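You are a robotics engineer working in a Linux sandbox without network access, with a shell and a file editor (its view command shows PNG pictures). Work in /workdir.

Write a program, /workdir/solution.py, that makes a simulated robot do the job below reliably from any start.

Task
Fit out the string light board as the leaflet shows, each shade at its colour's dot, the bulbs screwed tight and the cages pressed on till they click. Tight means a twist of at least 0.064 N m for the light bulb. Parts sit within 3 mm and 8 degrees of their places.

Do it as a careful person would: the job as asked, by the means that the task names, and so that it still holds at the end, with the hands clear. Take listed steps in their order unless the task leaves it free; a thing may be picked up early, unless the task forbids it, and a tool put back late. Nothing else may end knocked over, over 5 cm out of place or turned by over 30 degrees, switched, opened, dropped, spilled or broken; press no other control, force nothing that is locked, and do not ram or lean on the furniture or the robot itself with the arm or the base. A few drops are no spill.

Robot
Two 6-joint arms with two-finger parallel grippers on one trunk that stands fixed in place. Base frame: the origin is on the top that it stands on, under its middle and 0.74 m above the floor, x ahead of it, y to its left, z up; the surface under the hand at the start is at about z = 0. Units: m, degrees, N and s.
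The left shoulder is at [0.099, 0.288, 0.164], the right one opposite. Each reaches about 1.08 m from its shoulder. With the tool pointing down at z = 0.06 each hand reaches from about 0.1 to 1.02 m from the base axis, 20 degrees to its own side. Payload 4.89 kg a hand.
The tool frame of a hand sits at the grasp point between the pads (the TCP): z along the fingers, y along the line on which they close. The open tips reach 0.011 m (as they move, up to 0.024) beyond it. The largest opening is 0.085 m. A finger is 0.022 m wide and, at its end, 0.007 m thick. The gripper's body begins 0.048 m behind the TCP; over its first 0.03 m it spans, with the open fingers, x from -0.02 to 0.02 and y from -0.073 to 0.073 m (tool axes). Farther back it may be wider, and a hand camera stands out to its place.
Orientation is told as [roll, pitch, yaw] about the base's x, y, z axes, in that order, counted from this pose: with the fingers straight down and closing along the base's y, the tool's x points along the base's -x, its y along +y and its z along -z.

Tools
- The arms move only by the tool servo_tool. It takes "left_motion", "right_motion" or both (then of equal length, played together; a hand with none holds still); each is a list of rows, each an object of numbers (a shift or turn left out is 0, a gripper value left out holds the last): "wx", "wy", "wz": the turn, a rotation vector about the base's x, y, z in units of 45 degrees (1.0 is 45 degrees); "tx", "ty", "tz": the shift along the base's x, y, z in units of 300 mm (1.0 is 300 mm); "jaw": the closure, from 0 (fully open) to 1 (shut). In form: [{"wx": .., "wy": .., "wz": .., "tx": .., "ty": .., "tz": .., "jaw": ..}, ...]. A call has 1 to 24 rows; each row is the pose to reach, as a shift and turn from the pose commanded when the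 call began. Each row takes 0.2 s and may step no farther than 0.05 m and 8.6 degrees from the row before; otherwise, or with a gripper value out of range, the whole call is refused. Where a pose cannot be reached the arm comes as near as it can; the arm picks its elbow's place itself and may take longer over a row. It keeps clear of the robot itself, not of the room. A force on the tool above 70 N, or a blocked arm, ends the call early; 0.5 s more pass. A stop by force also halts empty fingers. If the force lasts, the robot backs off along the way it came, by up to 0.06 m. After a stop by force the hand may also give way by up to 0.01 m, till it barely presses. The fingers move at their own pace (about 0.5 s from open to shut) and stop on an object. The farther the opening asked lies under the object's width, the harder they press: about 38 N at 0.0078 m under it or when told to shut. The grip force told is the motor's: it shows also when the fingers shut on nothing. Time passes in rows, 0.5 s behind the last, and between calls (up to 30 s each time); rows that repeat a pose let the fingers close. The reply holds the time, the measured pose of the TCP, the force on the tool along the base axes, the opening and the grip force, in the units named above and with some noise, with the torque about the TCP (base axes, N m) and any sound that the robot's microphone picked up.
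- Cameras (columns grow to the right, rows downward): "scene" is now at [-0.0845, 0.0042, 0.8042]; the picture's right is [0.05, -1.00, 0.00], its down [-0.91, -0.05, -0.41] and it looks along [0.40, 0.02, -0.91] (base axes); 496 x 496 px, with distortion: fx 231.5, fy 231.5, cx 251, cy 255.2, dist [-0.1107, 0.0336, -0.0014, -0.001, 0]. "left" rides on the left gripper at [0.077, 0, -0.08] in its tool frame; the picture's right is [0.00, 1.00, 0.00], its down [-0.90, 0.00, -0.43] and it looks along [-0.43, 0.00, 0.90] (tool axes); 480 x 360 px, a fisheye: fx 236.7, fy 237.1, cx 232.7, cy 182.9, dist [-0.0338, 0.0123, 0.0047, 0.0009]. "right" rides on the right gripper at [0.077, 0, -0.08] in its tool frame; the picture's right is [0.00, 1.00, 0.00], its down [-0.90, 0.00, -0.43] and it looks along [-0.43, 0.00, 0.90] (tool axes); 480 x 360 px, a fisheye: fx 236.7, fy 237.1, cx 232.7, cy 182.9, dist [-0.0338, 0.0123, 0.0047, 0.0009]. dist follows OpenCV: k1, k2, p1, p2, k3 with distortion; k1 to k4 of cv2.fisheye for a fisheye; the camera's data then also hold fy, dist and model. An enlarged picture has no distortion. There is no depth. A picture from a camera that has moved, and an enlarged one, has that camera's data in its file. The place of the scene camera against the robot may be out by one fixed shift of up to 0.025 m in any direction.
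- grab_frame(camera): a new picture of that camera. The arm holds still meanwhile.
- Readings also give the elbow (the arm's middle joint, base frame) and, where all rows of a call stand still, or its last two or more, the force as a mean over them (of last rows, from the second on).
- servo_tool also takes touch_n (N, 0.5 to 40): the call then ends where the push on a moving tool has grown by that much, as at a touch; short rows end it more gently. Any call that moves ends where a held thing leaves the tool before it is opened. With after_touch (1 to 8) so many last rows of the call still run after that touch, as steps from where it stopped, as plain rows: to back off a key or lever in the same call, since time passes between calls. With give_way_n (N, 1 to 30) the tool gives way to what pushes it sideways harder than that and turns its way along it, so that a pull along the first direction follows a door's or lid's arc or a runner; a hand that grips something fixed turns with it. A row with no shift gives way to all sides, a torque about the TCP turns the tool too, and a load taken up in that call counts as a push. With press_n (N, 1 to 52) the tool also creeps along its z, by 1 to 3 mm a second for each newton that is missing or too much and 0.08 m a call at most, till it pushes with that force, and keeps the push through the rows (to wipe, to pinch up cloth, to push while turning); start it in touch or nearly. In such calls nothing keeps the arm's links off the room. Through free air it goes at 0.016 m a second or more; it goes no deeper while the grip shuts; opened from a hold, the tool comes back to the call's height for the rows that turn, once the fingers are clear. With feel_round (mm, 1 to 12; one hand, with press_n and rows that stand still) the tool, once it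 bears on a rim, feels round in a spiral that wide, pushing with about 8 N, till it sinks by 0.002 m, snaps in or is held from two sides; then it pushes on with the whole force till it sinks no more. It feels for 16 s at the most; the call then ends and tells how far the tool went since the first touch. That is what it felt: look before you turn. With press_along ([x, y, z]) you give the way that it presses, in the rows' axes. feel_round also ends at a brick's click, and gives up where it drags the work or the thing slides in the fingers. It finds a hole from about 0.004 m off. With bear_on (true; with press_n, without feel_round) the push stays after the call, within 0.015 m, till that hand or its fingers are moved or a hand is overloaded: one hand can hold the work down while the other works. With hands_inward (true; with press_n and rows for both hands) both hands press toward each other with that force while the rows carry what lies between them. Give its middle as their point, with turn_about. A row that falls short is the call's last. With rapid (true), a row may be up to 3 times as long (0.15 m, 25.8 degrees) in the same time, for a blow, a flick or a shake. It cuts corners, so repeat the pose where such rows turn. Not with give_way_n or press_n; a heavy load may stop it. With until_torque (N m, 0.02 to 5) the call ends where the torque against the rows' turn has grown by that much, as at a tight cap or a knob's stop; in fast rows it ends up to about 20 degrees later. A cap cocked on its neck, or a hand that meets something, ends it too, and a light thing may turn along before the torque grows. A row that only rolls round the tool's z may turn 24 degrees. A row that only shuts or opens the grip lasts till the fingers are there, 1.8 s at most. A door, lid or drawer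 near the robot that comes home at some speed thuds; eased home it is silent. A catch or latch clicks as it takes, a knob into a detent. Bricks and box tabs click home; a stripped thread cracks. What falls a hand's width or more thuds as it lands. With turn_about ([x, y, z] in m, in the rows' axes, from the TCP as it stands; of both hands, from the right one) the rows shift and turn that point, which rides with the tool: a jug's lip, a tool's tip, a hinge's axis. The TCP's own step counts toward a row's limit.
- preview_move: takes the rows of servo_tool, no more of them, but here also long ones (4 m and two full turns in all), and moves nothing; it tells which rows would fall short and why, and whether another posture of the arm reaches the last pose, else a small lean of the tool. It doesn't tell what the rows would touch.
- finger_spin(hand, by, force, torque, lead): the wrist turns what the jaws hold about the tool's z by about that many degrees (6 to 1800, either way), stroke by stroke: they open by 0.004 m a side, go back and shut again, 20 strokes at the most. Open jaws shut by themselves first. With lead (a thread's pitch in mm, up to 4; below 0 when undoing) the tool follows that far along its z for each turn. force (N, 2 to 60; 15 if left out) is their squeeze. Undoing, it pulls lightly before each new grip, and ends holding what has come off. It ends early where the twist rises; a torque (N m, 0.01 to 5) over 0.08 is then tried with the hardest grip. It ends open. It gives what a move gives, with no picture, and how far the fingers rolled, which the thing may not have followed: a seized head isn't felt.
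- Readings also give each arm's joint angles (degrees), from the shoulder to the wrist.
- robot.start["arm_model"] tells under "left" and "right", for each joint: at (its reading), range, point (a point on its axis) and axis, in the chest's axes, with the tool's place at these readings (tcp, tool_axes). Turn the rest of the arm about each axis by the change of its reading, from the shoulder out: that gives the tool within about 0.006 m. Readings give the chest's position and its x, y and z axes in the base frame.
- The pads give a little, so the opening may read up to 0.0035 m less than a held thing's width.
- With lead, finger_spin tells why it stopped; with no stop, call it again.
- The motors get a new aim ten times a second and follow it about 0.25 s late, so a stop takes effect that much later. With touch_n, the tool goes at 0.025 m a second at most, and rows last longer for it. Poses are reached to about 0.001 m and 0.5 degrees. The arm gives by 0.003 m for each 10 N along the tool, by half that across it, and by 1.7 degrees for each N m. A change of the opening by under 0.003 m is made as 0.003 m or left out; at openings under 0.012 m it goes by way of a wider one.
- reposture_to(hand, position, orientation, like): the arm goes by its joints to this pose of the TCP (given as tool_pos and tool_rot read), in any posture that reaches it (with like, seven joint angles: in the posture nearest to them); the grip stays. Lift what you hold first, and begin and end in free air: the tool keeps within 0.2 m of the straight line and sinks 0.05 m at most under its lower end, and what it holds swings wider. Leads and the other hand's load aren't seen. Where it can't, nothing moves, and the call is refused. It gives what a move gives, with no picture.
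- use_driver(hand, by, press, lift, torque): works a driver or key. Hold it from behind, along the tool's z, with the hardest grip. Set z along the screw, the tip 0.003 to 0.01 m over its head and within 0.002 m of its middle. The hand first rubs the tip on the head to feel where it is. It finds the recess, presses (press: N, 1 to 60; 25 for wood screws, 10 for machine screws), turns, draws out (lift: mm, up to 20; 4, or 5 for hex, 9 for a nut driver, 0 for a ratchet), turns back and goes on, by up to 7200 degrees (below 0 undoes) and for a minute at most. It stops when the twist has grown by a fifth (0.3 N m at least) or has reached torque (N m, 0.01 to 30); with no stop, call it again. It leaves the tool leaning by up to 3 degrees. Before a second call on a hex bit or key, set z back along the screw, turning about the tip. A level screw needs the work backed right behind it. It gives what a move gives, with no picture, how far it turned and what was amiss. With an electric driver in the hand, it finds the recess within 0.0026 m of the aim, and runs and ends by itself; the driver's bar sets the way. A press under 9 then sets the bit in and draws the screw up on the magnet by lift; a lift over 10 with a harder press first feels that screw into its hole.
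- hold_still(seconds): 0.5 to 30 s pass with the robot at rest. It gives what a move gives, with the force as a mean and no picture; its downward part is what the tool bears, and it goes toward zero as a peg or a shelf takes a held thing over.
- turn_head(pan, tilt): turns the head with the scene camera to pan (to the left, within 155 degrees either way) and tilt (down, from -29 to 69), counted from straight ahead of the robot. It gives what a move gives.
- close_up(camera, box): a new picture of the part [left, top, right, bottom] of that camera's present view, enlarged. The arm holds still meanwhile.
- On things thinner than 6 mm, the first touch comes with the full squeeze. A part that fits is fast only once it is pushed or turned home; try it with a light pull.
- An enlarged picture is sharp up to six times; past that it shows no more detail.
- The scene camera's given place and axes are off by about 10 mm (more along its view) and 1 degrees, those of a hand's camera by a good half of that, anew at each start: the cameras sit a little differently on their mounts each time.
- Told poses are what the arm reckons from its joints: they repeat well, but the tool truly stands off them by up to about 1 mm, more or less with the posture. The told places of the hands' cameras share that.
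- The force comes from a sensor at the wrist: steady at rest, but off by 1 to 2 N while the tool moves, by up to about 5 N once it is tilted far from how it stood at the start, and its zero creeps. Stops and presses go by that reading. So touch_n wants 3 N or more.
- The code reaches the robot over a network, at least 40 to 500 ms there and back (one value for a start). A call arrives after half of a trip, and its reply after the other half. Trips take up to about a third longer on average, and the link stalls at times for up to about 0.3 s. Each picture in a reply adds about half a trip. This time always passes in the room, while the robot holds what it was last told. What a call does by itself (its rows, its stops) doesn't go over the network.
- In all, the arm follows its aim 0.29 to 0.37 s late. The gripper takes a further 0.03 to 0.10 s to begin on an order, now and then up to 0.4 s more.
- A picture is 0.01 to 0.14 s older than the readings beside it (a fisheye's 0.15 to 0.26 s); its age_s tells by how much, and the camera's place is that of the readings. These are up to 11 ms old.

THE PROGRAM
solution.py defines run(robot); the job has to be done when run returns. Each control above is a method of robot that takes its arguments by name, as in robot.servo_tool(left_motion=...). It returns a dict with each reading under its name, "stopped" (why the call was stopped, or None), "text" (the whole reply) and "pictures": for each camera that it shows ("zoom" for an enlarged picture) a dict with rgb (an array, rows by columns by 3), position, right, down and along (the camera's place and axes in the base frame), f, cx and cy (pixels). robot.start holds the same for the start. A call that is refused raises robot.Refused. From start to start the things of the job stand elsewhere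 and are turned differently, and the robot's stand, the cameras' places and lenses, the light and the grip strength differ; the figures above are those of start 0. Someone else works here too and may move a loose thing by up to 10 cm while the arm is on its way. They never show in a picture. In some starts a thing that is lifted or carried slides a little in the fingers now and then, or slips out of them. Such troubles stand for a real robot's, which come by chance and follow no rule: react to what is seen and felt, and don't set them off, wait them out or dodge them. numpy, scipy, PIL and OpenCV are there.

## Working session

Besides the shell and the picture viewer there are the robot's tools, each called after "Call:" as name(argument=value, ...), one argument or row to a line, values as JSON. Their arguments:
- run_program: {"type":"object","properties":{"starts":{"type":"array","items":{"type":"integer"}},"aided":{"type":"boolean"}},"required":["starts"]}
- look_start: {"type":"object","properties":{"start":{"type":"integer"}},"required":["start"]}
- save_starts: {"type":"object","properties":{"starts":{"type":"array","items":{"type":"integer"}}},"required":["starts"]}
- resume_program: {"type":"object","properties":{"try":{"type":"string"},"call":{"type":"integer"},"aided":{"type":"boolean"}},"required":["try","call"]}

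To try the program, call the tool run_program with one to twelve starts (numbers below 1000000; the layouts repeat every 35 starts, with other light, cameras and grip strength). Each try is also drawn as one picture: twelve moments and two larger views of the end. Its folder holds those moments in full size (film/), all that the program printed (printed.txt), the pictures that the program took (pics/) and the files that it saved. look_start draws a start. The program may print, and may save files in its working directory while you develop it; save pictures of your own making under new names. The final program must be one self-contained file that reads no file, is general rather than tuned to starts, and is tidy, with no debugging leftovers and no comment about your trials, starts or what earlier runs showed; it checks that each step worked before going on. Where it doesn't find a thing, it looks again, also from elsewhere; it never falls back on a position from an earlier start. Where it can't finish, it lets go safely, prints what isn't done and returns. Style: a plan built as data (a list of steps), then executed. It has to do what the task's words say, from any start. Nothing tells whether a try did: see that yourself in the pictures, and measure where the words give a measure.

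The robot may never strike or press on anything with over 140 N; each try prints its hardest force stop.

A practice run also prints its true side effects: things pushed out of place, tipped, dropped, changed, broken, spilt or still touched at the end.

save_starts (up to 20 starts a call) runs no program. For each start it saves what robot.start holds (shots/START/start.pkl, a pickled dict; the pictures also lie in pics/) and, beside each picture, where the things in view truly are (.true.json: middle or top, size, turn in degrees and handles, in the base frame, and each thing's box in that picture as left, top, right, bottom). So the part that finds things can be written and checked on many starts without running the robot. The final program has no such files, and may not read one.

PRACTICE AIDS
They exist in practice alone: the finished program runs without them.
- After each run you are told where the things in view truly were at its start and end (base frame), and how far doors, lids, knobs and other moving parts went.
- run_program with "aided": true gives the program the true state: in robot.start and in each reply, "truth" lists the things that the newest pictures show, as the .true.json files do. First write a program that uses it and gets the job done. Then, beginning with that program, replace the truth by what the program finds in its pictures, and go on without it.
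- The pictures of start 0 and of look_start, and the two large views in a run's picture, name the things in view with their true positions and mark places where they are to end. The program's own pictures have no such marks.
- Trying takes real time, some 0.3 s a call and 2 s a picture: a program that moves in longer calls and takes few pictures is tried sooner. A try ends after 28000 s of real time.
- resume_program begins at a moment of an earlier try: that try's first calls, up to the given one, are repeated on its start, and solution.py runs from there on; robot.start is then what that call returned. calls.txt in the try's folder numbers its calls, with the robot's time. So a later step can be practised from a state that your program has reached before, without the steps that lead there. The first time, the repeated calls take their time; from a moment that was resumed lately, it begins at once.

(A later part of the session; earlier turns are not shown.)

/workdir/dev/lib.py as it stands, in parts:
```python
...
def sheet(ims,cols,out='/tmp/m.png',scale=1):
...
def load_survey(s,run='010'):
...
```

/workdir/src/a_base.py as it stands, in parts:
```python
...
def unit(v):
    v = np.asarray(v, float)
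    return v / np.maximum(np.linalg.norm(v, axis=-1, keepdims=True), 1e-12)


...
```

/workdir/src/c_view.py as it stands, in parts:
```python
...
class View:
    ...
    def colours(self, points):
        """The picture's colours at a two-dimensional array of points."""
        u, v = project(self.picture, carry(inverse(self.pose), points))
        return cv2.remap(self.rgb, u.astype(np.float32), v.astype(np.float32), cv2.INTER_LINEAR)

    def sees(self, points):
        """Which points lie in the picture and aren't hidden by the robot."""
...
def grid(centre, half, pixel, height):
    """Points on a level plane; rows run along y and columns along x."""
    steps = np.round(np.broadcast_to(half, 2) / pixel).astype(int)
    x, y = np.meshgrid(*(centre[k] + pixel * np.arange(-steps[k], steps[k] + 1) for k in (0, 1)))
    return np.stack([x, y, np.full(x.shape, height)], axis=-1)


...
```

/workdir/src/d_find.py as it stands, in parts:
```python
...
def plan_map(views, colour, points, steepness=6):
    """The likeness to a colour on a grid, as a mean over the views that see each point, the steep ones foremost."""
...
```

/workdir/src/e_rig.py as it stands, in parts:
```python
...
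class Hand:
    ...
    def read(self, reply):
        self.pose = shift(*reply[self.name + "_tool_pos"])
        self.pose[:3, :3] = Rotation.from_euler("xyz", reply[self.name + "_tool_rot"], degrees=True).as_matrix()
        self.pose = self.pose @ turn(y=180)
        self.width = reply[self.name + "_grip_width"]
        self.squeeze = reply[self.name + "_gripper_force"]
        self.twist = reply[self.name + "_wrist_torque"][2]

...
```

```bash
cd /workdir; cat src/e_rig.py src/f_bench.py
```

```text
# ---------------------------------------------------------------- moving the hands

ROOM_MARGIN = 0.014    # kept from things on the way
BODY_MARGIN = 0.012    # kept from the robot itself
FULL_OPENING = 0.085


class Hand:
    """A hand's readings, what it was last told, and what it holds."""

    def __init__(self, name, side, start):
        self.name, self.arm = name, Arm(side)
        self.read(start)
        self.aim = self.pose
        self.opening = min(self.width, FULL_OPENING)
        self.camera = Camera(start["pictures"][name], self.pose)
        self.load = None     # the shape of the part in the fingers
        self.grasp = None    # that part's pose in the tool frame

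    def read(self, reply):
        self.pose = shift(*reply[self.name + "_tool_pos"])
        self.pose[:3, :3] = Rotation.from_euler("xyz", reply[self.name + "_tool_rot"], degrees=True).as_matrix()
        self.pose = self.pose @ turn(y=180)
        self.width = reply[self.name + "_grip_width"]
        self.squeeze = reply[self.name + "_gripper_force"]
        self.twist = reply[self.name + "_wrist_torque"][2]

    def holds(self):
        return self.squeeze > (0.45 if self.load is RING else 4) and self.width > 0.01

    def balls(self):
        """The gripper and its load as balls in the tool frame."""
        load = [] if self.load is None else [moved_balls(self.grasp, self.load.balls)]
        return np.concatenate([gripper_balls(self.opening)] + load)

    def body(self, pose=None):
        """The arm and the gripper as two sets of balls in the base frame."""
        pose = self.aim if pose is None else pose
        return self.arm.posture(pose[None])[2][0], moved_balls(pose, gripper_balls(self.opening))


def thin_out(poses, step, degrees=8.0):
    """As few of the poses as keep each row's shift and turn within the limits."""
    kept, last = [], poses[0]
    for before, pose in zip(poses, poses[1:]):
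        if not near(last, pose, step, degrees):
            kept.append(before)
            last = before
    return kept + [poses[-1]]


def ways_between(arm, start, goal):
    """Ways to try, the lowest first; each leg comes with how fast the room must widen from the way's ends."""
    yield [(arm.leg(start, goal), 0.3)]
    for height in (0.10, 0.125, 0.15, 0.18, 0.22, 0.27, 0.33, 0.40):
        a, b = raised(start, height), raised(goal, height)
        rise, sink = (arm.leg(start, a), 0), (arm.leg(b, goal), 0)
        for swing in (False, True):
            yield [rise, (arm.leg(a, b, swing), 0.3), sink]
        for x in (0.34, 0.24):
            via = hand_pose((x, (a[1, 3] + b[1, 3]) / 2, (a[2, 3] + b[2, 3]) / 2))
            yield [rise, (arm.leg(a, via), 0.3), (arm.leg(via, b), 0.3), sink]


class Rig:
    """The robot: plans clear ways for the hands and sends the rows."""

    def __init__(self, robot):
        self.robot = robot
        self.hands = (Hand("left", 1, robot.start), Hand("right", -1, robot.start))
        self.heard = ""

    def other(self, hand):
        return self.hands[hand is self.hands[0]]

    def call(self, tool, **arguments):
        try:
            reply = getattr(self.robot, tool)(**arguments)
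        except self.robot.Refused as refusal:
            raise Setback(f"{tool} was refused: {refusal}") from refusal
        if "left_tool_pos" in reply:
            for hand in self.hands:
                hand.read(reply)
        self.heard += " " + str(reply.get("heard") or "")
        return reply

    def clearance(self, hand, poses, solids, balls=None, other_pose=None):
        """For each pose the gaps to the solids and to the robot itself; the latter is -1 where it is out of reach.

        The robot shuns its own arms from some way off, and the gaps are lessened by that much.
        """
        _, able, arm = hand.arm.posture(poses)
        tool = moved_balls(poses, hand.balls() if balls is None else balls)
        moving = np.concatenate([arm[:, 6:], tool], axis=1)
        other_arm, other_tool = self.other(hand).body(other_pose)
        body = np.minimum.reduce([
            gap_to(moving, HEAD_POST),
            gap_between(np.concatenate([arm[:, 3:], tool], axis=1), other_arm) - 0.03,
            gap_between(arm[:, 3:], other_tool) - 0.03,
            gap_between(tool, other_tool) + 0.006,
            gap_between(np.concatenate([arm[:, -4:], tool], axis=1), arm[:, :Arm.NEAR_BASE]) - 0.022,
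            gap_between(moved_balls(poses, PALM_BALLS[-2:]), arm[:, Arm.NEAR_BASE:-6])])
        return gap_to(moving, solids), np.where(able, body, -1.0)

    def route(self, hand, goal, solids, balls=None, other_pose=None):
        """The legs of the lowest clear way from the hand's aim to the goal, or None."""
        start = hand.aim
        ends = np.array(self.clearance(hand, np.stack([start, goal]), solids, balls, other_pose)) - 0.001
        if ends[1, 1] < -0.5:
            return None

        def clear(poses, margins, ramp):
            """Close to its ends, a way need have no more room than they have."""
            for some in (poses[k::3] for k in range(min(3, len(poses)))):
                least = [ends[:, k:k + 1] + ramp * np.linalg.norm(some[:, :3, 3] - end[:3, 3], axis=1)
                         for k, end in enumerate((start, goal))]
                if (self.clearance(hand, some, solids, balls, other_pose) < np.minimum(np.minimum(*least), margins)).any():
                    return False
            return True

        for margins in np.array([[[ROOM_MARGIN], [BODY_MARGIN]], [[0.005], [0.0]]]):
            for legs in ways_between(hand.arm, start, goal):
                if all(clear(poses, margins, ramp) for poses, ramp in legs):
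                    return [poses for poses, _ in legs if not np.allclose(poses[0], poses[-1], atol=1e-4)]
        return None

    def follow(self, hand, poses, opening=None, **options):
        """Takes the hand through the poses, one row each; tells whether a touch or a twist ended the move."""
        poses = list(poses)
        while poses:
            start, aim, rows = hand.aim, hand.aim, []
            while poses and len(rows) < 24 and near(start, aim, np.inf, 150):
                aim = poses.pop(0)
                values = np.r_[turn_between(start, aim) / 45, (aim[:3, 3] - start[:3, 3]) / 0.3]
                rows.append(dict(zip(("wx", "wy", "wz", "tx", "ty", "tz"), map(float, values))))
                if opening is not None:
                    rows[-1]["jaw"] = float(np.clip(1 - opening / FULL_OPENING, 0, 1))
            stopped = self.call("servo_tool", **{hand.name + "_motion": rows}, **options)["stopped"]
            hand.opening = hand.opening if opening is None else opening
            if not stopped and near(hand.pose, aim, 0.012, 6):
                hand.aim = aim
                continue
            hand.aim = hand.pose
            if stopped and "asked" in stopped:
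                return True
            raise Setback(stopped or f"the {hand.name} arm fell short")
        return False

    def slide(self, hand, goal, step=0.015, degrees=8, rest=0, **options):
        """A straight move, with so many rows of rest at its end."""
        count = int(max(np.linalg.norm(goal[:3, 3] - hand.aim[:3, 3]) / step,
                        np.linalg.norm(turn_between(hand.aim, goal)) / degrees)) + 1
        poses = [blend(hand.aim, goal, (k + 1) / count) for k in range(count)]
        touched = self.follow(hand, poses + [goal] * rest, **options)
        if rest:
            hand.aim = hand.pose
        return touched

    def travel(self, hand, goal, solids, opening=None):
        """Brings the hand to the goal by a clear way and lets it come to rest."""
        if near(hand.aim, goal, 0.002, 1) and opening in (None, hand.opening):
            return
        balls = None if opening is None else gripper_balls(max(opening, hand.opening))
        legs = self.route(hand, goal, solids, balls)
        if legs is None:
            raise Setback(f"no clear way for the {hand.name} hand")
        step = 0.048 if hand.load is None else 0.022 if hand.load is RING else 0.035
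        self.follow(hand, [pose for leg in legs for pose in thin_out(leg, step) + [leg[-1]]] + [goal], opening)
        hand.aim = hand.pose

    def roll(self, hand, degrees, pace=23, lead=0.0, **options):
        """Turns the hand clockwise about its own axis, going ahead by the lead with each full turn."""
        angles = np.linspace(0, degrees, int(abs(degrees) / pace) + 2)[1:]
        return self.follow(hand, [hand.aim @ turn(z=a) @ shift(z=lead * a / 360) for a in angles], **options)

    def grip(self, hand, opening):
        self.follow(hand, [hand.aim] * 3, opening)

    def mean_twist(self, hand):
        """The torque about the upright at the wrist, as the mean of a few readings."""
        readings = [hand.twist]
        for _ in range(3):
            self.call("hold_still", seconds=0.5)
            readings.append(hand.twist)
        return np.mean(readings)

    def blockers(self, hand):
        """The robot's own parts that may stand in the way of this hand's camera."""
        fingers = np.concatenate([finger_balls(hand.width), PALM_BALLS[:3]])
        return np.concatenate([hand.body(hand.pose)[0][:-6], moved_balls(hand.pose, fingers), *self.other(hand).body()])

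    def picture(self, hand, points=None):
        """The hand camera's whole view, or a close-up of the part of it that shows the points."""
        if points is None:
            picture = self.call("grab_frame", camera=hand.name)["pictures"][hand.name]
        else:
            box = hand.camera.box_around(hand.pose, points)
            picture = self.call("close_up", camera=hand.name, box=box)["pictures"]["zoom"]
        return View(picture, hand.camera, hand.pose, self.blockers(hand))


# ---------------------------------------------------------------- what is where

# The height of a part's middle when it has been put on its socket, and of the top that it is lowered over.
SEAT_HEIGHT = {"ring": 0.049, "shade": 0.0617, "bulb": 0.089, "cage": 0.096}
ENTRY_HEIGHT = {"ring": 0.061, "shade": 0.061, "bulb": 0.0705, "cage": 0.117}
STOCK = {RING: 5, BULB: 5, CAGE: 5, **dict.fromkeys(SHADES.values(), 1)}


@dataclass(eq=False)
class Part:
    shape: Shape
    pose: np.ndarray


class Bench:
    """The things on the table, as they were last seen."""

    def __init__(self):
        self.board = self.tray = self.leaflet = None
        self.loose, self.clutter = [], []
        self.fitted = {}       # (shape, socket): the height of that part's middle
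        self.not_there = []    # parts that a close look didn't bear out
        self.stale = True

    def seat(self, socket, height):
        return self.board @ shift(0, SOCKET_Y[socket], height)

    def fitted_parts(self):
        return [Part(shape, self.seat(socket, height)) for (shape, socket), height in self.fitted.items()]

    def loose_parts(self, shape):
        return [part for part in self.loose if part.shape is shape]

    def missing(self, shape):
        return STOCK[shape] - sum(part.shape is shape for part in self.loose + self.fitted_parts())

    def solids(self, but=None):
        if self.board is None:
            return []
        parts = [part.shape.solid(part.pose) for part in self.loose + self.fitted_parts() if part is not but]
        return (placed(self.board, [PLANK, SWITCH_BOX] + SOCKETS) + placed(self.tray, [TRAY])
                + placed(self.leaflet, LEAFLET) + parts + self.clutter)

    def cover(self):
        """Balls that enclose the sockets and what is fitted on them."""
        return np.concatenate([moved_balls(self.board, SOCKET_COVER)]
                              + [moved_balls(part.pose, part.shape.cover) for part in self.fitted_parts()])

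    def find_board(self, views):
        score, board = find_flat(best_views(views, np.array([*TABLE_CENTRE, 0]), 6), BOARD_BLOTS, (0.16, 0.27))
        if score < 0.12:
            raise Setback("the board is not to be seen")
        self.board = board

    def find_fixtures(self, views):
        """Finds the board, then the tray and the leaflet behind it."""
        self.find_board(views)
        behind = best_views(views, self.board[:3, 3] + (0.1, 0, 0), 4)
        self.tray = find_flat(behind, TRAY_BLOTS, (0.11, 0.17), self.board[:2, 3] + (0.13, 0), (0.07, 0.2))[1]
        self.leaflet = find_flat(behind, LEAFLET_BLOTS, (0.08, 0.26), self.board[:2, 3] + (0.22, 0), (0.12, 0.22))[1]

    def find_loose(self, views, anyhow):
        """Finds all parts that are still to be fitted, and whatever else is about."""
        for view in views:
            view.blockers = np.concatenate([view.blockers, self.cover()])
        ignore = ARM_FEET + HEAD_POST[:1] + placed(self.leaflet, [Solid(shift(0.2), (0.2, 0.212, 0.3), 0)])
        self.loose, self.clutter = [], []
        for shape in STOCK:
            if self.missing(shape):
                found = [(score + self.likelihood(shape, pose), pose)
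                         for score, pose in find_parts(views, shape, ignore, anyhow)]
                for score, pose in sorted(found, key=lambda item: -item[0]):
                    others = [part.shape.solid(part.pose) for part in self.loose_parts(shape)]
                    if score > 0.25 and self.missing(shape) and gap_to(moved_balls(pose, shape.balls), others) > -0.008:
                        self.loose.append(Part(shape, pose))
        self.clutter = find_clutter(views, self.solids() + ignore + HEAD_POST)
        self.stale = False

    def likelihood(self, shape, pose):
        """What speaks for or against a part being at a pose, apart from its looks."""
        tray = placed(self.tray, [TRAY])
        doubt = 0.15 * sum(part.shape is shape and near(part.pose, pose, 0.025, np.inf) for part in self.not_there)
        if shape is BULB and pose[2, 2] > 0.95:
            return (0.15 if distances(pose[:3, 3] * (1, 1, 0) + 0.013 * UP, tray) < -0.008 else -0.3) - doubt
        sunk = gap_to(moved_balls(pose, shape.balls), tray + placed(self.board, [PLANK])) < -0.007
        return -0.3 * sunk - 0.08 * (0.1 < abs(pose[2, 2]) < 0.95) - doubt


# ---------------------------------------------------------------- ways to take a part

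HOVER = 0.065    # how far back from a grasp the hand stops to look
PARKS = [hand_pose((0.12, 0.85, 0.38), 60), hand_pose((0.46, 0.62, 0.38)), hand_pose((-0.16, 0.84, 0.38), 100)]
OFFER_SPOTS = [(0.20, 0, 0.11), (0.23, 0, 0.14), (0.27, 0, 0.17), (0.30, 0, 0.22)]

# grasp: the part's pose in the tool frame; width: the part's there; closed: the opening to ask for.
Hold = namedtuple("Hold", "grasp width closed cost")
Pick = namedtuple("Pick", "merit gap hand part hold tool opening park")


def holds(width, closed, at, depth, tilts, cost=0.0, corner=0.0):
    """Holds that put the point so far along the part's axis at this depth between the pads.

    A tilt of 0 is from the part's top, one of 90 from its side. With a corner, tilted
    fingers take the part that far off their middle, where their tips reach lowest.
    """
    return [Hold(shift(-corner * np.sign(tilt), 0, depth) @ turn(y=180 - tilt) @ shift(z=-at), width, closed, cost)
            for tilt in {sign * tilt for tilt in tilts for sign in (1, -1)}]


HOLDS = {
    "ring": (holds(0.036, 0.034, -0.0027, 0.0232, [0]) + holds(0.036, 0.034, -0.0027, 0.0232, [15, 30], 0.3, 0.008)
             + holds(0.036, 0.034, 0, 0.012, [90], 0.6)),
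    "shade": (holds(0.058, 0.0527, -0.0052, 0.0197, [0]) + holds(0.058, 0.0527, -0.0065, 0.0197, [15, 30], 0.2, 0.008)
              + holds(0.058, 0.0527, 0, 0.005, [90], 0.6) + holds(0.058, 0.0527, 0.0052, 0.0197, [180], 0.6)),
    "bulb": (holds(0.037, 0.033, 0, 0.024, [0]) + holds(0.029, 0.023, -0.019, 0.0075, [75, 90, 105], 0.3)
             + holds(0.029, 0.023, -0.013, 0.015, [180], 0.6)),
    "cage": (holds(0.051, 0.045, 0, 0.022, [0]) + holds(0.051, 0.045, -0.028, 0.004, [75, 90, 105], 0.3)
             + holds(0.051, 0.045, -0.019, 0.004, [90], 0.5) + holds(0.051, 0.045, -0.03, 0.012, [180], 0.6)),
}


def centred(grasp):
    """A grasp as the closed fingers leave it: midway between them, with the part's axis square to their line."""
    axis = grasp[:3, 2] * (1, 0, 1)
    return frame(grasp[:3, 3] * (1, 0, 1), axis, np.cross((0, 1, 0), axis))


def fit_to_place(hand):
    """Whether the part is held enough from its top to be put on a socket."""
    return angle_between(hand.grasp[:3, 2], -UP) < (36 if hand.load.flat else 15)


def approach(tool, length=HOVER):
    return np.array([tool @ shift(z=-back) for back in np.linspace(0, length, 4)])


def pick_options(bench, hand, part):
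    """The ways in which this hand can reach the part, rated by the room that they leave round the gripper."""
    centre = part.pose[:3, 3]
    solids = [solid for solid in bench.solids(part) + HEAD_POST + ARM_FEET if distances(centre, [solid]) < 0.2]
    own = frame(centre, part.pose[:3, 2], UP if abs(part.pose[2, 2]) < 0.9 else hand.aim[:3, 0])
    spins = np.array([own @ turn(z=spin) for spin in range(0, 360, 10)])
    in_the_way = distances(centre * (1, 1, 0), placed(bench.board, [PLANK])) < 0
    for hold in HOLDS[part.shape.kind]:
        tools = spins @ inverse(hold.grasp)
        tools = tools[tools[:, 2, 2] < -0.62]
        if not len(tools):
            continue
        tips = box_corners((-0.011, 0.011), np.array([-1, 1]) * (hold.width / 2 + 0.012), (tip_reach(hold.closed),))
        too_low = np.maximum(0.0013 - carry(tools, tips)[..., 2].min(axis=1), 0) / -tools[:, 2, 2]
        tools[:, :3, 3] -= too_low[:, None] * tools[:, :3, 2]
        merit = (2 * in_the_way - hold.cost - 60 * too_low - 0.006 * angle_between(tools[:, :3, 2], -UP)
                 - 0.0015 * np.linalg.norm(turn_between(hand.aim, tools), axis=1)
                 - 0.4 * max(0, -hand.arm.side * centre[1]) - 0.15 * np.linalg.norm(hand.aim[:3, 3] - centre))
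        able = hand.arm.posture(tools)[1] & (too_low < 0.5 * min(part.shape.half_length, part.shape.radius))
        ways = np.array([approach(tool) for tool in tools]).reshape(-1, 4, 4)
        for play, cost in ((0.018, 0), (0.011, 0.15), (0.006, 0.4)):
            gaps = gap_to(moved_balls(ways, gripper_balls(hold.width + play)), solids).reshape(-1, 4)
            gap = gaps.min(axis=1)
            rated = merit - cost + 180 * np.minimum(gap, 0.005) + 20 * np.minimum(gap, 0.02)
            for k in np.flatnonzero(able & (gaps[:, -1] > 0.003)):
                yield Pick(rated[k], gap[k], hand, part, hold, tools[k], hold.width + play, None)


def choose_pick(rig, bench, parts, hands):
    """The best way to take one of the parts, with a place for the other hand meanwhile."""
    options = sorted((pick for part in parts for hand in hands for pick in pick_options(bench, hand, part)),
                     key=lambda pick: -pick.merit)
    best = None
    for pick in options:
        if best and best.merit >= pick.merit - 0.02:
            break
        hand, other, balls = pick.hand, rig.other(pick.hand), gripper_balls(pick.opening)
        for park in map(other.arm.sided, PARKS):
            room, body = rig.clearance(hand, approach(pick.tool), [TABLE], balls, park)
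            merit = pick.merit - 30 * max(BODY_MARGIN - body.min(), 0) - 0.02 * (not near(park, other.aim, 0.01, 5))
            if (room.min() > 0 and body.min() > 0.002 and (best is None or merit > best.merit)
                    and rig.route(hand, pick.tool @ shift(z=-HOVER), bench.solids(), balls, park) is not None):
                best = pick._replace(merit=merit, park=park)
    if best is None:
        raise Setback(f"no way to take a {parts[0].shape.kind}")
    return best


def offer_options(giver):
    """Turns of the giving hand that point its part's top at the other hand, both leaning alike; best first."""
    side, options = giver.arm.side, []
    for lean in (30, 45, 60, 75, 90):
        for swing in (0, -25, 25):
            wanted = (turn(z=swing) @ turn(x=side * lean))[:3, 2]
            for roll in range(0, 360, 15):
                tool = turn(z=swing) @ turn(x=-side * lean) @ hand_pose((0, 0, 0), roll)
                options.append((angle_between((tool @ giver.grasp)[:3, 2], wanted) + 0.3 * abs(swing), tool))
    return [tool for cost, tool in sorted(options, key=lambda item: item[0]) if cost < 40]


def choose_offer(rig, bench, giver, opening):
    """Where the giver is to hold its part, and where the other hand then takes it from the top."""
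    taker, solids, options = rig.other(giver), bench.solids() + [TABLE], offer_options(giver)
    top = inverse(HOLDS[giver.load.kind][0].grasp)
    for spot in OFFER_SPOTS:
        for tool in options:
            offer = shift(*(spot - (tool @ giver.grasp)[:3, 3])) @ tool
            room, body = rig.clearance(giver, approach(offer), solids)
            if room.min() < ROOM_MARGIN or body.min() < BODY_MARGIN:
                continue
            takes = [offer @ giver.grasp @ turn(z=spin) @ top for spin in range(0, 360, 30)]
            ways = np.concatenate([approach(take) for take in takes])
            room, body = rig.clearance(taker, ways, solids, gripper_balls(opening), offer)
            gaps = np.minimum(room - 0.003, body).reshape(-1, 4).min(axis=1)
            if gaps.max() > 0.011 and rig.route(giver, offer, solids) is not None:
                return offer, takes[gaps.argmax()]
    raise Setback("no way to pass the part to the other hand")
```

```bash
cd /workdir; cat src/g_job.py; cat dev/lib.py; cat dev/t_plan.py
```

```text
# ---------------------------------------------------------------- the work

# Where the left hand looks from; the right one does the same, mirrored.
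SURVEY = [hand_pose(*view) for view in (
    ((0.32, 0.60, 0.32), 0, 25), ((0.42, 0.42, 0.34), 0, 15), ((0.52, 0.26, 0.36), 0, 15),
    ((0.42, 0.12, 0.34), 0, 15), ((0.28, 0.12, 0.28), 0, 25), ((0.33, 0.33, 0.28), 0, 30))]
FURTHER_SURVEY = [hand_pose(*view) for view in (
    ((0.62, 0.50, 0.40), 0, 20), ((0.38, 0.22, 0.24), -60, 20), ((0.36, 0.0, 0.24), -60, 20),
    ((0.20, 0.0, 0.24), -90, 20), ((0.20, -0.2, 0.28), -90, 0), ((0.24, 0.68, 0.28), 90, 20))]
CALIBRATION = [hand_pose((0, 0, 0.25)), shift(0, 0, 0.14) @ turn(x=25) @ hand_pose((0, 0, 0)),
               hand_pose((-0.04, 0, 0.14), 0, -25)] + [hand_pose((-0.07, 0.04, 0.15), yaw) for yaw in (60, 0, -60, -120, -170)]

THREAD_LEAD = 0.003
FREE_TURNS = 940      # degrees that a bulb surely turns before it begins to bind
TIGHT_TWIST = 0.095   # N m, well over the 0.064 asked for
ATTEMPTS = 6

Step = namedtuple("Step", "action shape socket")


class Job:
    """The steps of the work. Each raises Setback if it didn't work, and can then be run again."""

    def __init__(self, robot):
        self.rig, self.bench = Rig(robot), Bench()
        self.hand = self.rig.hands[0]    # the hand at work
        self.calibrated = set()
        self.lowered = None              # the step whose part went down on its socket and hasn't been seen since

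    def move(self, hand, goal, opening=None):
        self.rig.travel(hand, goal, self.bench.solids() + [TABLE], opening)

    def make_way(self, hand, goal=None):
        """Has the other hand parked, and so that this one can get to the goal."""
        other, solids = self.rig.other(hand), self.bench.solids()
        for park in sorted(map(other.arm.sided, PARKS), key=lambda park: not near(park, other.aim, 0.01, 5)):
            if self.rig.route(other, park, solids) is not None and (
                    goal is None or self.rig.route(hand, goal, solids, other_pose=park) is not None):
                return self.move(other, park)
        raise Setback(f"the {other.name} arm can't make way")

    # ------------------------------------------------ looking

    def look_from(self, hand, poses):
        """Whole views from those of the poses that the hand can get to."""
        self.make_way(hand)
        self.hand, views = hand, []
        for pose in poses:
            if self.rig.route(hand, pose, self.bench.solids(), gripper_balls(FULL_OPENING)) is not None:
                self.move(hand, pose, FULL_OPENING)
                views.append(self.rig.picture(hand))
        return views

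    def look_round(self, poses):
        hands = (self.hand, self.rig.other(self.hand))
        return [view for hand in hands for view in self.look_from(hand, map(hand.arm.sided, poses))]

    def survey(self):
        """Finds everything on the table afresh; looks from other places too if something is missing."""
        bench = self.bench
        views = self.look_round(SURVEY)
        try:
            bench.find_fixtures(views)
        except Setback:
            bench.find_fixtures(self.look_round(FURTHER_SURVEY))
        for hand in (self.hand, self.rig.other(self.hand)):
            if hand not in self.calibrated:
                self.calibrate(hand)
        bench.find_loose(views, anyhow=False)
        if bench.not_there[1:] or any(map(bench.missing, STOCK)):
            bench.find_loose(views + self.look_round(FURTHER_SURVEY), anyhow=True)

    def calibrate(self, hand):
        board = self.bench.board
        views = self.look_from(hand, [board @ hand.arm.sided(pose) for pose in CALIBRATION])
        agreed = 0
        if len(views) > 5:
            board, _ = calibrate(views, [match([view], BOARD_BLOTS[1:], [board], 0.016, (0.06, 0.18), 0.0015)[0][1]
                                         for view in views])
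            board, agreed = calibrate(views, [board] * len(views))
        if agreed < 0.55:
            hand.camera.correction = np.eye(4)
            raise Setback(f"the {hand.name} camera's views of the dots don't agree")
        self.bench.board = board
        self.calibrated.add(hand)

    def sight_part(self, hand, part):
        """A close look at a loose part and its neighbours."""
        reach = (part.shape.size + 0.02) * np.concatenate([np.eye(3), -np.eye(3)])
        view = self.rig.picture(hand, part.pose[:3, 3] + reach)
        pose = locate(view, part.shape, part.pose)
        if pose is None:
            self.bench.not_there.append(part)
            self.bench.stale = True
            raise Setback(f"the {part.shape.kind} is not where it was seen")
        part.pose = pose
        for other in self.bench.loose:
            if other is not part and near(other.pose, pose, 0.1, np.inf):
                seen, support = fit([view], other.shape.outline, other.pose, (0.005, 0.005, 0.001, 1, 1, 8))
                other.pose = seen if support > 1.3 * other.shape.plain else other.pose

    def sight_socket(self, hand, socket, points):
        """A close-up of the points and the dots round a socket, from which the board's pose is renewed."""
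        bench, middle = self.bench, np.clip(socket, 1, 3)
        dots = carry(bench.board, box_corners((DOT_X - 0.012,), SOCKET_Y[[middle - 1, middle + 1]] + (0.012, -0.012), (DOT_Z,)))
        view = self.rig.picture(hand, np.concatenate([dots, points]))
        board, support = fit_board([view], bench.board)
        if support < 0.45:
            self.move(hand, bench.board @ hand_pose((0, 0, 0.26)))
            whole = self.rig.picture(hand)
            bench.find_board([whole])
            bench.board = fit_board([whole], bench.board)[0]
            raise Setback("the board is not where it was seen")
        bench.board = board
        return view

    def sight_load(self, hand, view):
        """Renews where the held part is in the fingers."""
        guesses = [hand.pose @ shift(z=slid) @ shift(*hand.grasp[:3, 3]) @ turn(y=pivot) @ shift(*-hand.grasp[:3, 3]) @ hand.grasp
                   for pivot in (0, 12, -12, 24, -24) for slid in (0, 0.006, -0.006, 0.012)]
        axes = hand.pose[:3, :3]
        pose, support = best_fit([view], hand.load, guesses, (0.004, 0.0005, 0.004, 2, 8, 2), axes)
        if support < hand.load.plain:
            self.put_down(hand)
            raise Setback("the part is not in the fingers as it was taken")
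        if abs(dot(pose[:3, 3] - guesses[0][:3, 3], axes[:, 2])) < 0.0015 and angle_between(pose[:3, 2], guesses[0][:3, 2]) < 3:
            pose = fit([view], hand.load.outline, guesses[0], (0.004, 0.0005, 0.0003, 0.3, 0.5, 0.3), axes, 0.003)[0]
        hand.grasp = inverse(hand.pose) @ pose

    def sits(self, step):
        """Looks whether the step's part is on its socket; if not, it counts as loose again."""
        hand, bench, shape = self.hand, self.bench, step.shape
        height = SEAT_HEIGHT[shape.kind]
        self.move(hand, bench.seat(step.socket, height + shape.half_length) @ hand_pose((0, 0, 0.05)))
        view = self.sight_socket(hand, step.socket, carry(bench.seat(step.socket, height), shape.balls[:, :3] * 1.5))
        self.lowered, seat = None, bench.seat(step.socket, height)
        guesses = [seat @ shift(z=high) @ turn(*tilt) for high in (0, 0.008, 0.016) for tilt in ((0, 0), (15, 0), (-15, 0))]
        pose, support = best_fit([view], shape, guesses, (0.001, 0.001, 0.006, 8, 8, 8))
        if support < 0.8 * shape.plain:
            bench.stale = True
        elif near(frame(pose[:3, 3], pose[:3, 2], seat[:3, 0]), seat, 0.0035, 9):
            bench.fitted[shape, step.socket] = height
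        else:
            bench.loose.append(Part(shape, pose))
        return (shape, step.socket) in bench.fitted

    # ------------------------------------------------ handling

    def close_on(self, hand, shape, hold, tool):
        """Goes in to a grasp and closes the fingers; lets go again if they don't find the part's width."""
        rig, opening = self.rig, hand.opening
        rig.slide(hand, tool @ shift(z=-min(HOVER, np.linalg.norm(hand.aim[:3, 3] - tool[:3, 3]))))
        if rig.slide(hand, tool, 0.045, touch_n=6):
            if not near(hand.pose, tool, 0.004, 5):
                raise Setback("the fingers met something on the way in")
            rig.slide(hand, hand.aim @ shift(z=tip_reach(opening) - tip_reach(hold.closed) - 0.0015))
        rig.grip(hand, hold.closed)
        if not (-0.005 < hand.width - hold.width < 0.003 and (shape is RING or hand.squeeze > 4)):
            rig.grip(hand, opening)
            raise Setback(f"the fingers didn't find the {shape.kind}")

    def fetch(self, shape):
        """Takes a loose part of this shape and lifts it."""
        rig, bench = self.rig, self.bench
        if bench.stale or not bench.loose_parts(shape):
            self.survey()
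        if not bench.loose_parts(shape):
            raise Setback(f"no {shape.kind} is to be seen")
        pick = choose_pick(rig, bench, bench.loose_parts(shape), rig.hands)
        hand = self.hand = pick.hand
        for _ in range(4):
            self.move(rig.other(hand), pick.park)
            self.move(hand, pick.tool @ shift(z=-HOVER), pick.opening)
            self.sight_part(hand, pick.part)
            pick = choose_pick(rig, bench, [pick.part], [hand])
            if near(hand.aim, pick.tool @ shift(z=-HOVER), 0.012, 16) and near(rig.other(hand).aim, pick.park, 0.01, 5):
                break
        else:
            raise Setback(f"the {shape.kind} seems to lie differently at each look")
        if pick.gap < -0.007:
            raise Setback(f"no room for the fingers round the {shape.kind}")
        rig.follow(hand, [hand.aim], pick.opening)
        self.close_on(hand, shape, pick.hold, pick.tool)
        bench.loose.remove(pick.part)
        hand.load, hand.grasp = shape, centred(inverse(hand.pose) @ pick.part.pose)
        rig.slide(hand, hand.aim @ shift(z=-0.045), 0.015)

    def hand_over(self):
        """Passes the part to the other hand, which takes it from the top."""
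        rig, giver, taker = self.rig, self.hand, self.rig.other(self.hand)
        shape, hold = giver.load, HOLDS[giver.load.kind][0]
        self.make_way(giver)
        offer, take = choose_offer(rig, self.bench, giver, hold.width + 0.018)
        self.move(giver, offer)
        rig.travel(taker, take @ shift(z=-HOVER), self.bench.solids() + [TABLE, shape.solid(offer @ giver.grasp)], hold.width + 0.018)
        self.sight_load(giver, rig.picture(taker, carry(giver.pose @ giver.grasp, shape.balls[:, :3] * 2)))
        part = giver.pose @ giver.grasp
        self.close_on(taker, shape, hold, frame(part[:3, 3], part[:3, 2], -take[:3, 0]) @ inverse(hold.grasp))
        taker.load, taker.grasp, self.hand = shape, centred(inverse(taker.pose) @ part), taker
        self.let_go(giver, 0.06)

    def let_go(self, hand, back=0.03):
        hand.load = None
        self.rig.grip(hand, min(hand.width + 0.014, FULL_OPENING))
        self.rig.slide(hand, hand.aim @ shift(z=-back), 0.02)

    def put_down(self, hand):
        """Lays what the hand may hold on the freest spot before the board."""
        self.bench.stale = True
        if hand.holds():
            spots = grid((0.21, 0), (0.06, 0.16), 0.02, 0.02).reshape(-1, 3)
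            spot = spots[distances(spots, self.bench.solids() + HEAD_POST).argmax()]
            self.make_way(hand)
            self.move(hand, hand_pose((*spot[:2], 0.11)))
            self.rig.slide(hand, hand_pose((*spot[:2], 0.026)), 0.045, touch_n=4)
        self.let_go(hand)

    def over_socket(self, step, height):
        """The pose of the hand that holds its part upright over the socket at this height."""
        grasp = self.hand.grasp
        return self.bench.seat(step.socket, height) @ inverse(frame(grasp[:3, 3], grasp[:3, 2], (-1, 0, 0)))

    # ------------------------------------------------ the steps

    def put_on(self, step):
        """Puts a part on its socket; a bulb is also started in its thread."""
        rig, shape = self.rig, step.shape
        if self.hand.load is None:
            if self.lowered == step and self.sits(step):
                return
            self.fetch(shape)
        entry, height = ENTRY_HEIGHT[shape.kind] + shape.half_length + 0.008, SEAT_HEIGHT[shape.kind]
        for _ in range(4):
            if not fit_to_place(self.hand):
                self.hand_over()
            hand = self.hand
            self.make_way(hand, self.over_socket(step, entry))
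            self.move(hand, self.over_socket(step, entry))
            self.sight_load(hand, self.sight_socket(hand, step.socket, carry(hand.pose @ hand.grasp, shape.balls[:, :3] * 1.6)))
            if fit_to_place(hand) and near(hand.pose, self.over_socket(step, entry), 0.004, 4):
                break
        else:
            raise Setback(f"the {shape.kind} doesn't stay put in the fingers")
        rig.slide(hand, self.over_socket(step, entry - 0.004))
        self.lowered = step
        rig.slide(hand, self.over_socket(step, height + (0.0005 if shape is RING else -0.003)), 0.045, touch_n=4)
        if (hand.pose @ hand.grasp)[2, 3] > height + 0.003:
            raise Setback(f"the {shape.kind} caught on the way down")
        hand.load = None
        if shape is BULB:
            self.start_thread(hand, step)
        self.let_go(hand)
        if not self.sits(step):
            raise Setback(f"the {shape.kind} doesn't sit on its socket")

    def start_thread(self, hand, step):
        axis, angles = self.bench.seat(step.socket, 0), np.arange(7.5, min(hand.arm.clockwise_room(hand.aim), 150), 7.5)
        self.rig.follow(hand, [axis @ turn(z=-a) @ shift(z=-THREAD_LEAD * a / 360) @ inverse(axis) @ hand.aim for a in angles],
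                        until_torque=0.08)

    def tighten(self, step):
        """Screws a started bulb in, stroke by stroke, till the twist shows it tight."""
        rig, hand, bench, hold = self.rig, self.hand, self.bench, HOLDS["bulb"][0]
        start = SEAT_HEIGHT["bulb"] - THREAD_LEAD * 150 / 360
        bench.fitted[BULB, step.socket] = min(bench.fitted[BULB, step.socket], start)

        def turned():
            return (SEAT_HEIGHT["bulb"] - bench.fitted[BULB, step.socket]) / THREAD_LEAD * 360

        def around_bulb():
            tool = bench.seat(step.socket, bench.fitted[BULB, step.socket]) @ inverse(hold.grasp)
            return tool @ turn(z=hand.arm.clockwise_room(tool) - 320)

        self.move(hand, around_bulb() @ shift(z=-0.05), hold.width + 0.012)
        while turned() < 2 * FREE_TURNS:
            self.close_on(hand, BULB, hold, around_bulb())
            twist = 0.0
            while hand.arm.clockwise_room(hand.aim) > 13:
                size = 2.5 if twist > 0.035 else np.clip(FREE_TURNS - turned(), 12, hand.arm.clockwise_room(hand.aim))
                room = hand.arm.clockwise_room(hand.aim)
                rig.roll(hand, size, 23 if size > 12 else 6, THREAD_LEAD, until_torque=0.06)
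                bench.fitted[BULB, step.socket] -= THREAD_LEAD * (room - hand.arm.clockwise_room(hand.aim)) / 360
                twist = rig.mean_twist(hand) if hand.twist > 0.06 else hand.twist
                if twist > TIGHT_TWIST:
                    self.let_go(hand, 0.05)
                    return
            rig.grip(hand, hold.width + 0.012)
            rig.roll(hand, hand.arm.clockwise_room(hand.aim) - 320)
        raise Setback("the bulb turns without getting tight")

    def press(self, step):
        """Presses a cage home with the tips of the shut fingers."""
        rig, hand = self.rig, self.hand
        top = self.bench.seat(step.socket, SEAT_HEIGHT["cage"] + CAGE.half_length) @ hand_pose((0, 0, tip_reach(0)))
        for force in (20, 30):
            self.move(hand, top @ shift(z=-0.018), 0.002)
            rig.heard = ""
            rig.slide(hand, top @ shift(z=-0.003))
            rig.slide(hand, top @ shift(z=0.016), 0.002, touch_n=force)
            rig.slide(hand, top @ shift(z=-0.018), rest=1)
            if "snap" in rig.heard or "click" in rig.heard:
                return
        raise Setback("the cage didn't click")

    # ------------------------------------------------ running a plan

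    def rise(self):
        for hand in self.rig.hands:
            self.rig.slide(hand, raised(hand.aim, 0.36), 0.045)

    def recover(self):
        """After a setback: frees the hands that hold nothing, and draws the working hand back."""
        for hand in (self.rig.other(self.hand), self.hand):
            if hand.load is not None and not hand.holds():
                hand.load, self.bench.stale = None, True
            if hand.load is None and hand.squeeze > 0.45 and hand.width > 0.01:
                self.rig.grip(hand, min(hand.width + 0.014, FULL_OPENING))
            if hand.aim[2, 3] < 0.24:
                self.rig.slide(hand, hand.aim @ shift(z=-0.05), rest=2)

    def attempt(self, action, *arguments):
        """Runs an action, and again after each setback; tells whether it worked in the end."""
        for count in range(ATTEMPTS):
            try:
                if count:
                    self.recover()
                action(self, *arguments)
                return True
            except Setback as setback:
                print(f"{action.__name__}: {setback}")
        return False

    def stand_clear(self):
        if self.hand.load is not None:
            self.put_down(self.hand)
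        for hand in (self.hand, self.rig.other(self.hand)):
            self.make_way(hand)


PLAN = (
    [Step(Job.put_on, RING, socket) for socket in range(5)]
    + [Step(Job.put_on, SHADES[colour], socket) for socket, colour in enumerate(COLOURS)]
    + [Step(action, BULB, socket) for socket in range(5) for action in (Job.put_on, Job.tighten)]
    + [Step(action, CAGE, socket) for socket in range(5) for action in (Job.put_on, Job.press)]
)


def run(robot):
    job = Job(robot)
    ready = job.attempt(Job.rise) and job.attempt(Job.survey)
    undone = []
    for step in PLAN:
        if not ready or any(step.socket == earlier.socket for earlier in undone):
            undone.append(step)
        elif not job.attempt(step.action, step):
            undone.append(step)
            job.attempt(Job.stand_clear)
    job.attempt(Job.stand_clear)
    for step in undone:
        print(f"Not done: {step.action.__name__} the {step.shape.kind} at the {COLOURS[step.socket]} dot")
    if not undone:
        print("The board is fitted out.")
import os; os.environ["OMP_NUM_THREADS"]=os.environ["OPENBLAS_NUM_THREADS"]="1"
import pickle,glob,sys,os
src=''.join(open(f).read() for f in sorted(glob.glob('/workdir/src/*.py')))
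exec(compile(src,'sol','exec'))
np.set_printoptions(precision=4,suppress=True,linewidth=170)
def sheet(ims,cols,out='/tmp/m.png',scale=1):
    h=max(i.shape[0] for i in ims); w=max(i.shape[1] for i in ims); rows=-(-len(ims)//cols)
    W=np.zeros((rows*h,cols*w,3),np.uint8)
    for k,i in enumerate(ims):
        if i.dtype!=np.uint8: i=np.clip(i*255,0,255).astype(np.uint8)
        if i.ndim==2: i=np.dstack([i]*3)
        W[k//cols*h:k//cols*h+i.shape[0],k%cols*w:k%cols*w+i.shape[1]]=i
    if scale!=1: W=cv2.resize(W,None,fx=scale,fy=scale,interpolation=cv2.INTER_AREA if scale<1 else cv2.INTER_CUBIC)
    cv2.imwrite(out,W[...,::-1])
def load_survey(s,run='010'):
    class R: start=pickle.load(open(f'/workdir/shots/{s}/start.pkl','rb'))
    rig=Rig(R); D=pickle.load(open(f'/workdir/runs/{run}_start{s}/data.pkl','rb')); V=[]; T={}
    for h in rig.hands: h.aim=hand_pose((0.4,0.55*h.arm.side,0.36))
    for hn,pose,w,c,tr in D['views']:
        h=rig.hands[hn=='right']; h.pose=pose; h.width=w
        V.append(View(c,h.camera,pose,rig.blockers(h)))
        for t in tr or []: T[(t['name'],tuple(np.round(t['centre'],2)))]=t
    return rig,V,list(T.values())
def draw(view,items,scale=2):
    im=cv2.resize(view.picture['rgb'],None,fx=scale,fy=scale,interpolation=cv2.INTER_CUBIC)
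    for pts,col in items:
        u,v=project(view.picture,carry(inverse(view.pose),pts))
        for a,b in zip(u,v):
            if abs(a)<2e3 and abs(b)<2e3: cv2.circle(im,(int((a+0.5)*scale*16-8),int((b+0.5)*scale*16-8)),12,col,-1,cv2.LINE_AA,4)
    return im
def outl(view,shape,pose):
    p=carry(pose,shape.outline(carry(inverse(pose),view.origin))[0]); return p[view.sees(p)]
def load_log(run,s):
    class R: start=pickle.load(open(f'/workdir/shots/{s}/start.pkl','rb'))
    rig=Rig(R); out=[]
    for i,(t,r) in enumerate(pickle.load(open(f'/workdir/runs/{run}_start{s}/log.pkl','rb'))):
        if 'left_tool_pos' in r:
            rig.read(r)
            for h in rig.hands: h.aim=h.pose
        for k,c in (r.get('pictures') or {}).items():
            if k=='scene': continue
            h=min(rig.hands,key=lambda h:np.linalg.norm((h.pose@h.camera.mount)[:3,3]-c['position']))
            v=View(c,h.camera,h.pose,rig.blockers(h)); v.hand=h; v.index=i; v.truth=r.get('truth'); v.kind=k; v.width=h.width; out.append(v)
    return rig,out
def calibrated(rig,s):
    _,V=load_log('006',s); boards={}
    for h in rig.hands:
        W=[v for v in V if v.hand.name==h.name and v.kind!='zoom'][-12:]
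        sc,B=find_flat([W[8],W[11]],BOARD_BLOTS,(0.16,0.27))
        P,ag=calibrate(W,[match([v],BOARD_BLOTS[1:],[B],0.016,(0.06,0.18),0.0015)[0][1] for v in W]); P,ag=calibrate(W,[P]*len(W))
        h.camera.correction=W[0].camera.correction; boards[h.name]=P
    return boards
def tpose(t):
    return frame(t['centre'],UP)
exec(open('dev/lib.py').read())
import time
def bench_of(s):
    f=f'/tmp/bench{s}.pkl'
    rig,V,T=load_survey(s); b=Bench()
    names={RING:'ring',BULB:'bulb',CAGE:'cage',**{v:k for k,v in SHADES.items()}}; back={v:k for k,v in names.items()}
    if os.path.exists(f):
        b.board,b.tray,b.leaflet,L,C=pickle.load(open(f,'rb')); b.loose=[Part(back[n],p) for n,p in L]; b.clutter=[Solid(*c) for c in C]
    else:
        b.find_fixtures(V); b.find_loose(V,False)
        pickle.dump((b.board,b.tray,b.leaflet,[(names[p.shape],p.pose) for p in b.loose],[tuple(c) for c in b.clutter]),open(f,'wb'))
    return rig,b,V
def drawplan(b):
    im=np.full((360,740,3),255,np.uint8); P=grid((0.33,0),(0.36,0.74),0.002,0)[:740,:360]
    for z,col in ((0.005,(170,170,170)),(0.05,(90,90,90))):
        Q=P+(0,0,z); im[(distances(Q,b.solids()+HEAD_POST+ARM_FEET)<0).T[::-1,::-1]]=col
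    im[(distances(P+(0,0,0.02),b.clutter)<0).T[::-1,::-1]]=(255,0,0)
    return im
if __name__=='__main__':
  ims=[]
  for s in map(int,sys.argv[1:]):
    rig,b,V=bench_of(s); ims.append(drawplan(b)); t0=time.time()
    print('start',s,'missing',[b.missing(x) for x in STOCK],'clutter',len(b.clutter))
    job=Job.__new__(Job); job.rig,job.bench=rig,b
    for h in rig.hands: h.aim=h.arm.sided(PARKS[0])
    def go(h,goal,tag,solids=None):
        if rig.route(h,goal,(b.solids() if solids is None else solids)+[TABLE]) is None:
            print(' NOROUTE',tag,end=' ')
            if os.environ.get('V'):
                S=(b.solids() if solids is None else solids)+[TABLE]
                print('\n',h.aim[:3,3],h.arm.roll(h.aim),goal[:3,3],h.arm.roll(goal))
                for hh in (0.125,0.22):
                    for L in (h.arm.leg(h.aim,raised(h.aim,hh)),h.arm.leg(raised(h.aim,hh),raised(goal,hh))):
                        r,bd=rig.clearance(h,L[::max(1,len(L)//10)],S); print('   ',(r*1e3).astype(int),(bd*1e3).astype(int))
        h.aim=goal
    for st in PLAN:
        if st.action is not Job.put_on: continue
        try: p=choose_pick(rig,b,b.loose_parts(st.shape),rig.hands)
        except Setback as e: print('FAIL',e,[q.pose[:3,3] for q in b.loose_parts(st.shape)]); continue
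        h=p.hand; o=rig.other(h); go(o,p.park,'park'); h.opening=p.opening; go(h,p.tool@shift(z=-HOVER),'hover')
        gap=gap_to(moved_balls(approach(p.tool),gripper_balls(p.opening)),b.solids(p.part)).min()
        k=[i for i,q in enumerate(PARKS) if near(o.arm.sided(q),p.park,0.01,5)][0]
        tilt=angle_between(p.tool[:3,2],-UP)
        print(' %s%s%s%s:%d'%(st.shape.kind[0],h.name[0].upper(),'t%d'%tilt if tilt>3 else '','p%d'%k if k else '',gap*1e3),end='')
        b.loose.remove(p.part); h.load=st.shape; h.grasp=centred(inverse(p.tool)@p.part.pose); h.opening=p.hold.closed; h.aim=p.tool@shift(z=-0.045)
        if not fit_to_place(h):
            go(o,o.arm.sided(PARKS[0]),'park2'); w=HOLDS[st.shape.kind][0].width+0.018
            try: offer,take=choose_offer(rig,b,h,w)
            except Setback as e: print(' NOOFFER',end=''); h.load=None; continue
            go(h,offer,'offer'); o.opening=w; go(o,take@shift(z=-HOVER),'take',b.solids()+[st.shape.solid(offer@h.grasp)]); o.aim=take
            print('>%d'%((offer@h.grasp)[2,3]*100),end='')
            o.load=st.shape; o.grasp=HOLDS[st.shape.kind][0].grasp; h.load=None; h.aim=offer@shift(z=-0.06); h,o=o,h
        job.hand=h
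        if o.aim[2,3]<0.3: go(o,o.arm.sided(PARKS[0]),'park3')
        go(h,job.over_socket(st,ENTRY_HEIGHT[st.shape.kind]+st.shape.half_length+0.008),'entry')
        h.load=None; b.fitted[st.shape,st.socket]=SEAT_HEIGHT[st.shape.kind]-(0.009 if st.shape is BULB else 0)
        h.aim=b.seat(st.socket,SEAT_HEIGHT[st.shape.kind]+st.shape.half_length)@hand_pose((0,0,0.05))
    print('  %.0fs'%(time.time()-t0))
  sheet(ims,3,scale=0.75)
```

```bash
cd /workdir; cat > /tmp/t1.py <<'E'
exec(open('dev/lib.py').read())
ims=[]
for s in (0,4,5,10,11,6):
    rig,V,T=load_survey(s)
    pts=grid(TABLE_CENTRE,TABLE_HALF,0.003,0.008)
    tot,w=0,1e-6
    for v in V:
        st=unit(v.origin-pts)[...,2]**2*v.sees(pts); tot=tot+st[...,None]*v.colours(pts); w=w+st
    m=(tot/w[...,None]).transpose(1,0,2)[::-1,::-1]
    a=plan_map(V,'anything',pts,2).T[::-1,::-1]
    ims+=[m*0.6,a]
sheet(ims,2,scale=1)
E
python3 /tmp/t1.py; ls runs | tail -5; ls runs/012_start2 runs/012_start2/pics | head -40; head -20 runs/012_start2/calls.txt
```

```text
010_start7
010_start8
010_start9
011_start2
012_start2
runs/012_start2:
calls.txt
data.pkl
film
film.png
log.txt
pics
printed.txt
solution.py

runs/012_start2/pics:
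000_left.json
000_left.png
000_right.json
000_right.png
000_scene.json
000_scene.png
009_left.json
009_left.png
013_left.json
013_left.png
015_left.json
015_left.png
018_left.json
018_left.png
022_right.json
022_right.png
025_right.json
025_right.png
029_right.json
029_right.png
034_right.json
034_right.png
039_right.json
039_right.png
044_right.json
044_right.png
048_right.json
048_right.png
054_right.json
1 1.2 s servo_tool
2 2.7 s servo_tool
3 5.5 s servo_tool
4 8.1 s servo_tool
5 10.3 s servo_tool
6 12.7 s servo_tool
7 13.0 s grab_frame
8 17.5 s servo_tool
9 19.3 s servo_tool
10 19.6 s grab_frame
11 21.9 s servo_tool
12 22.2 s grab_frame
13 26.8 s servo_tool
14 27.1 s grab_frame
15 31.5 s servo_tool
16 31.9 s preview_move
17 32.2 s grab_frame
18 35.4 s servo_tool
19 35.7 s preview_move
20 36.0 s grab_frame
```

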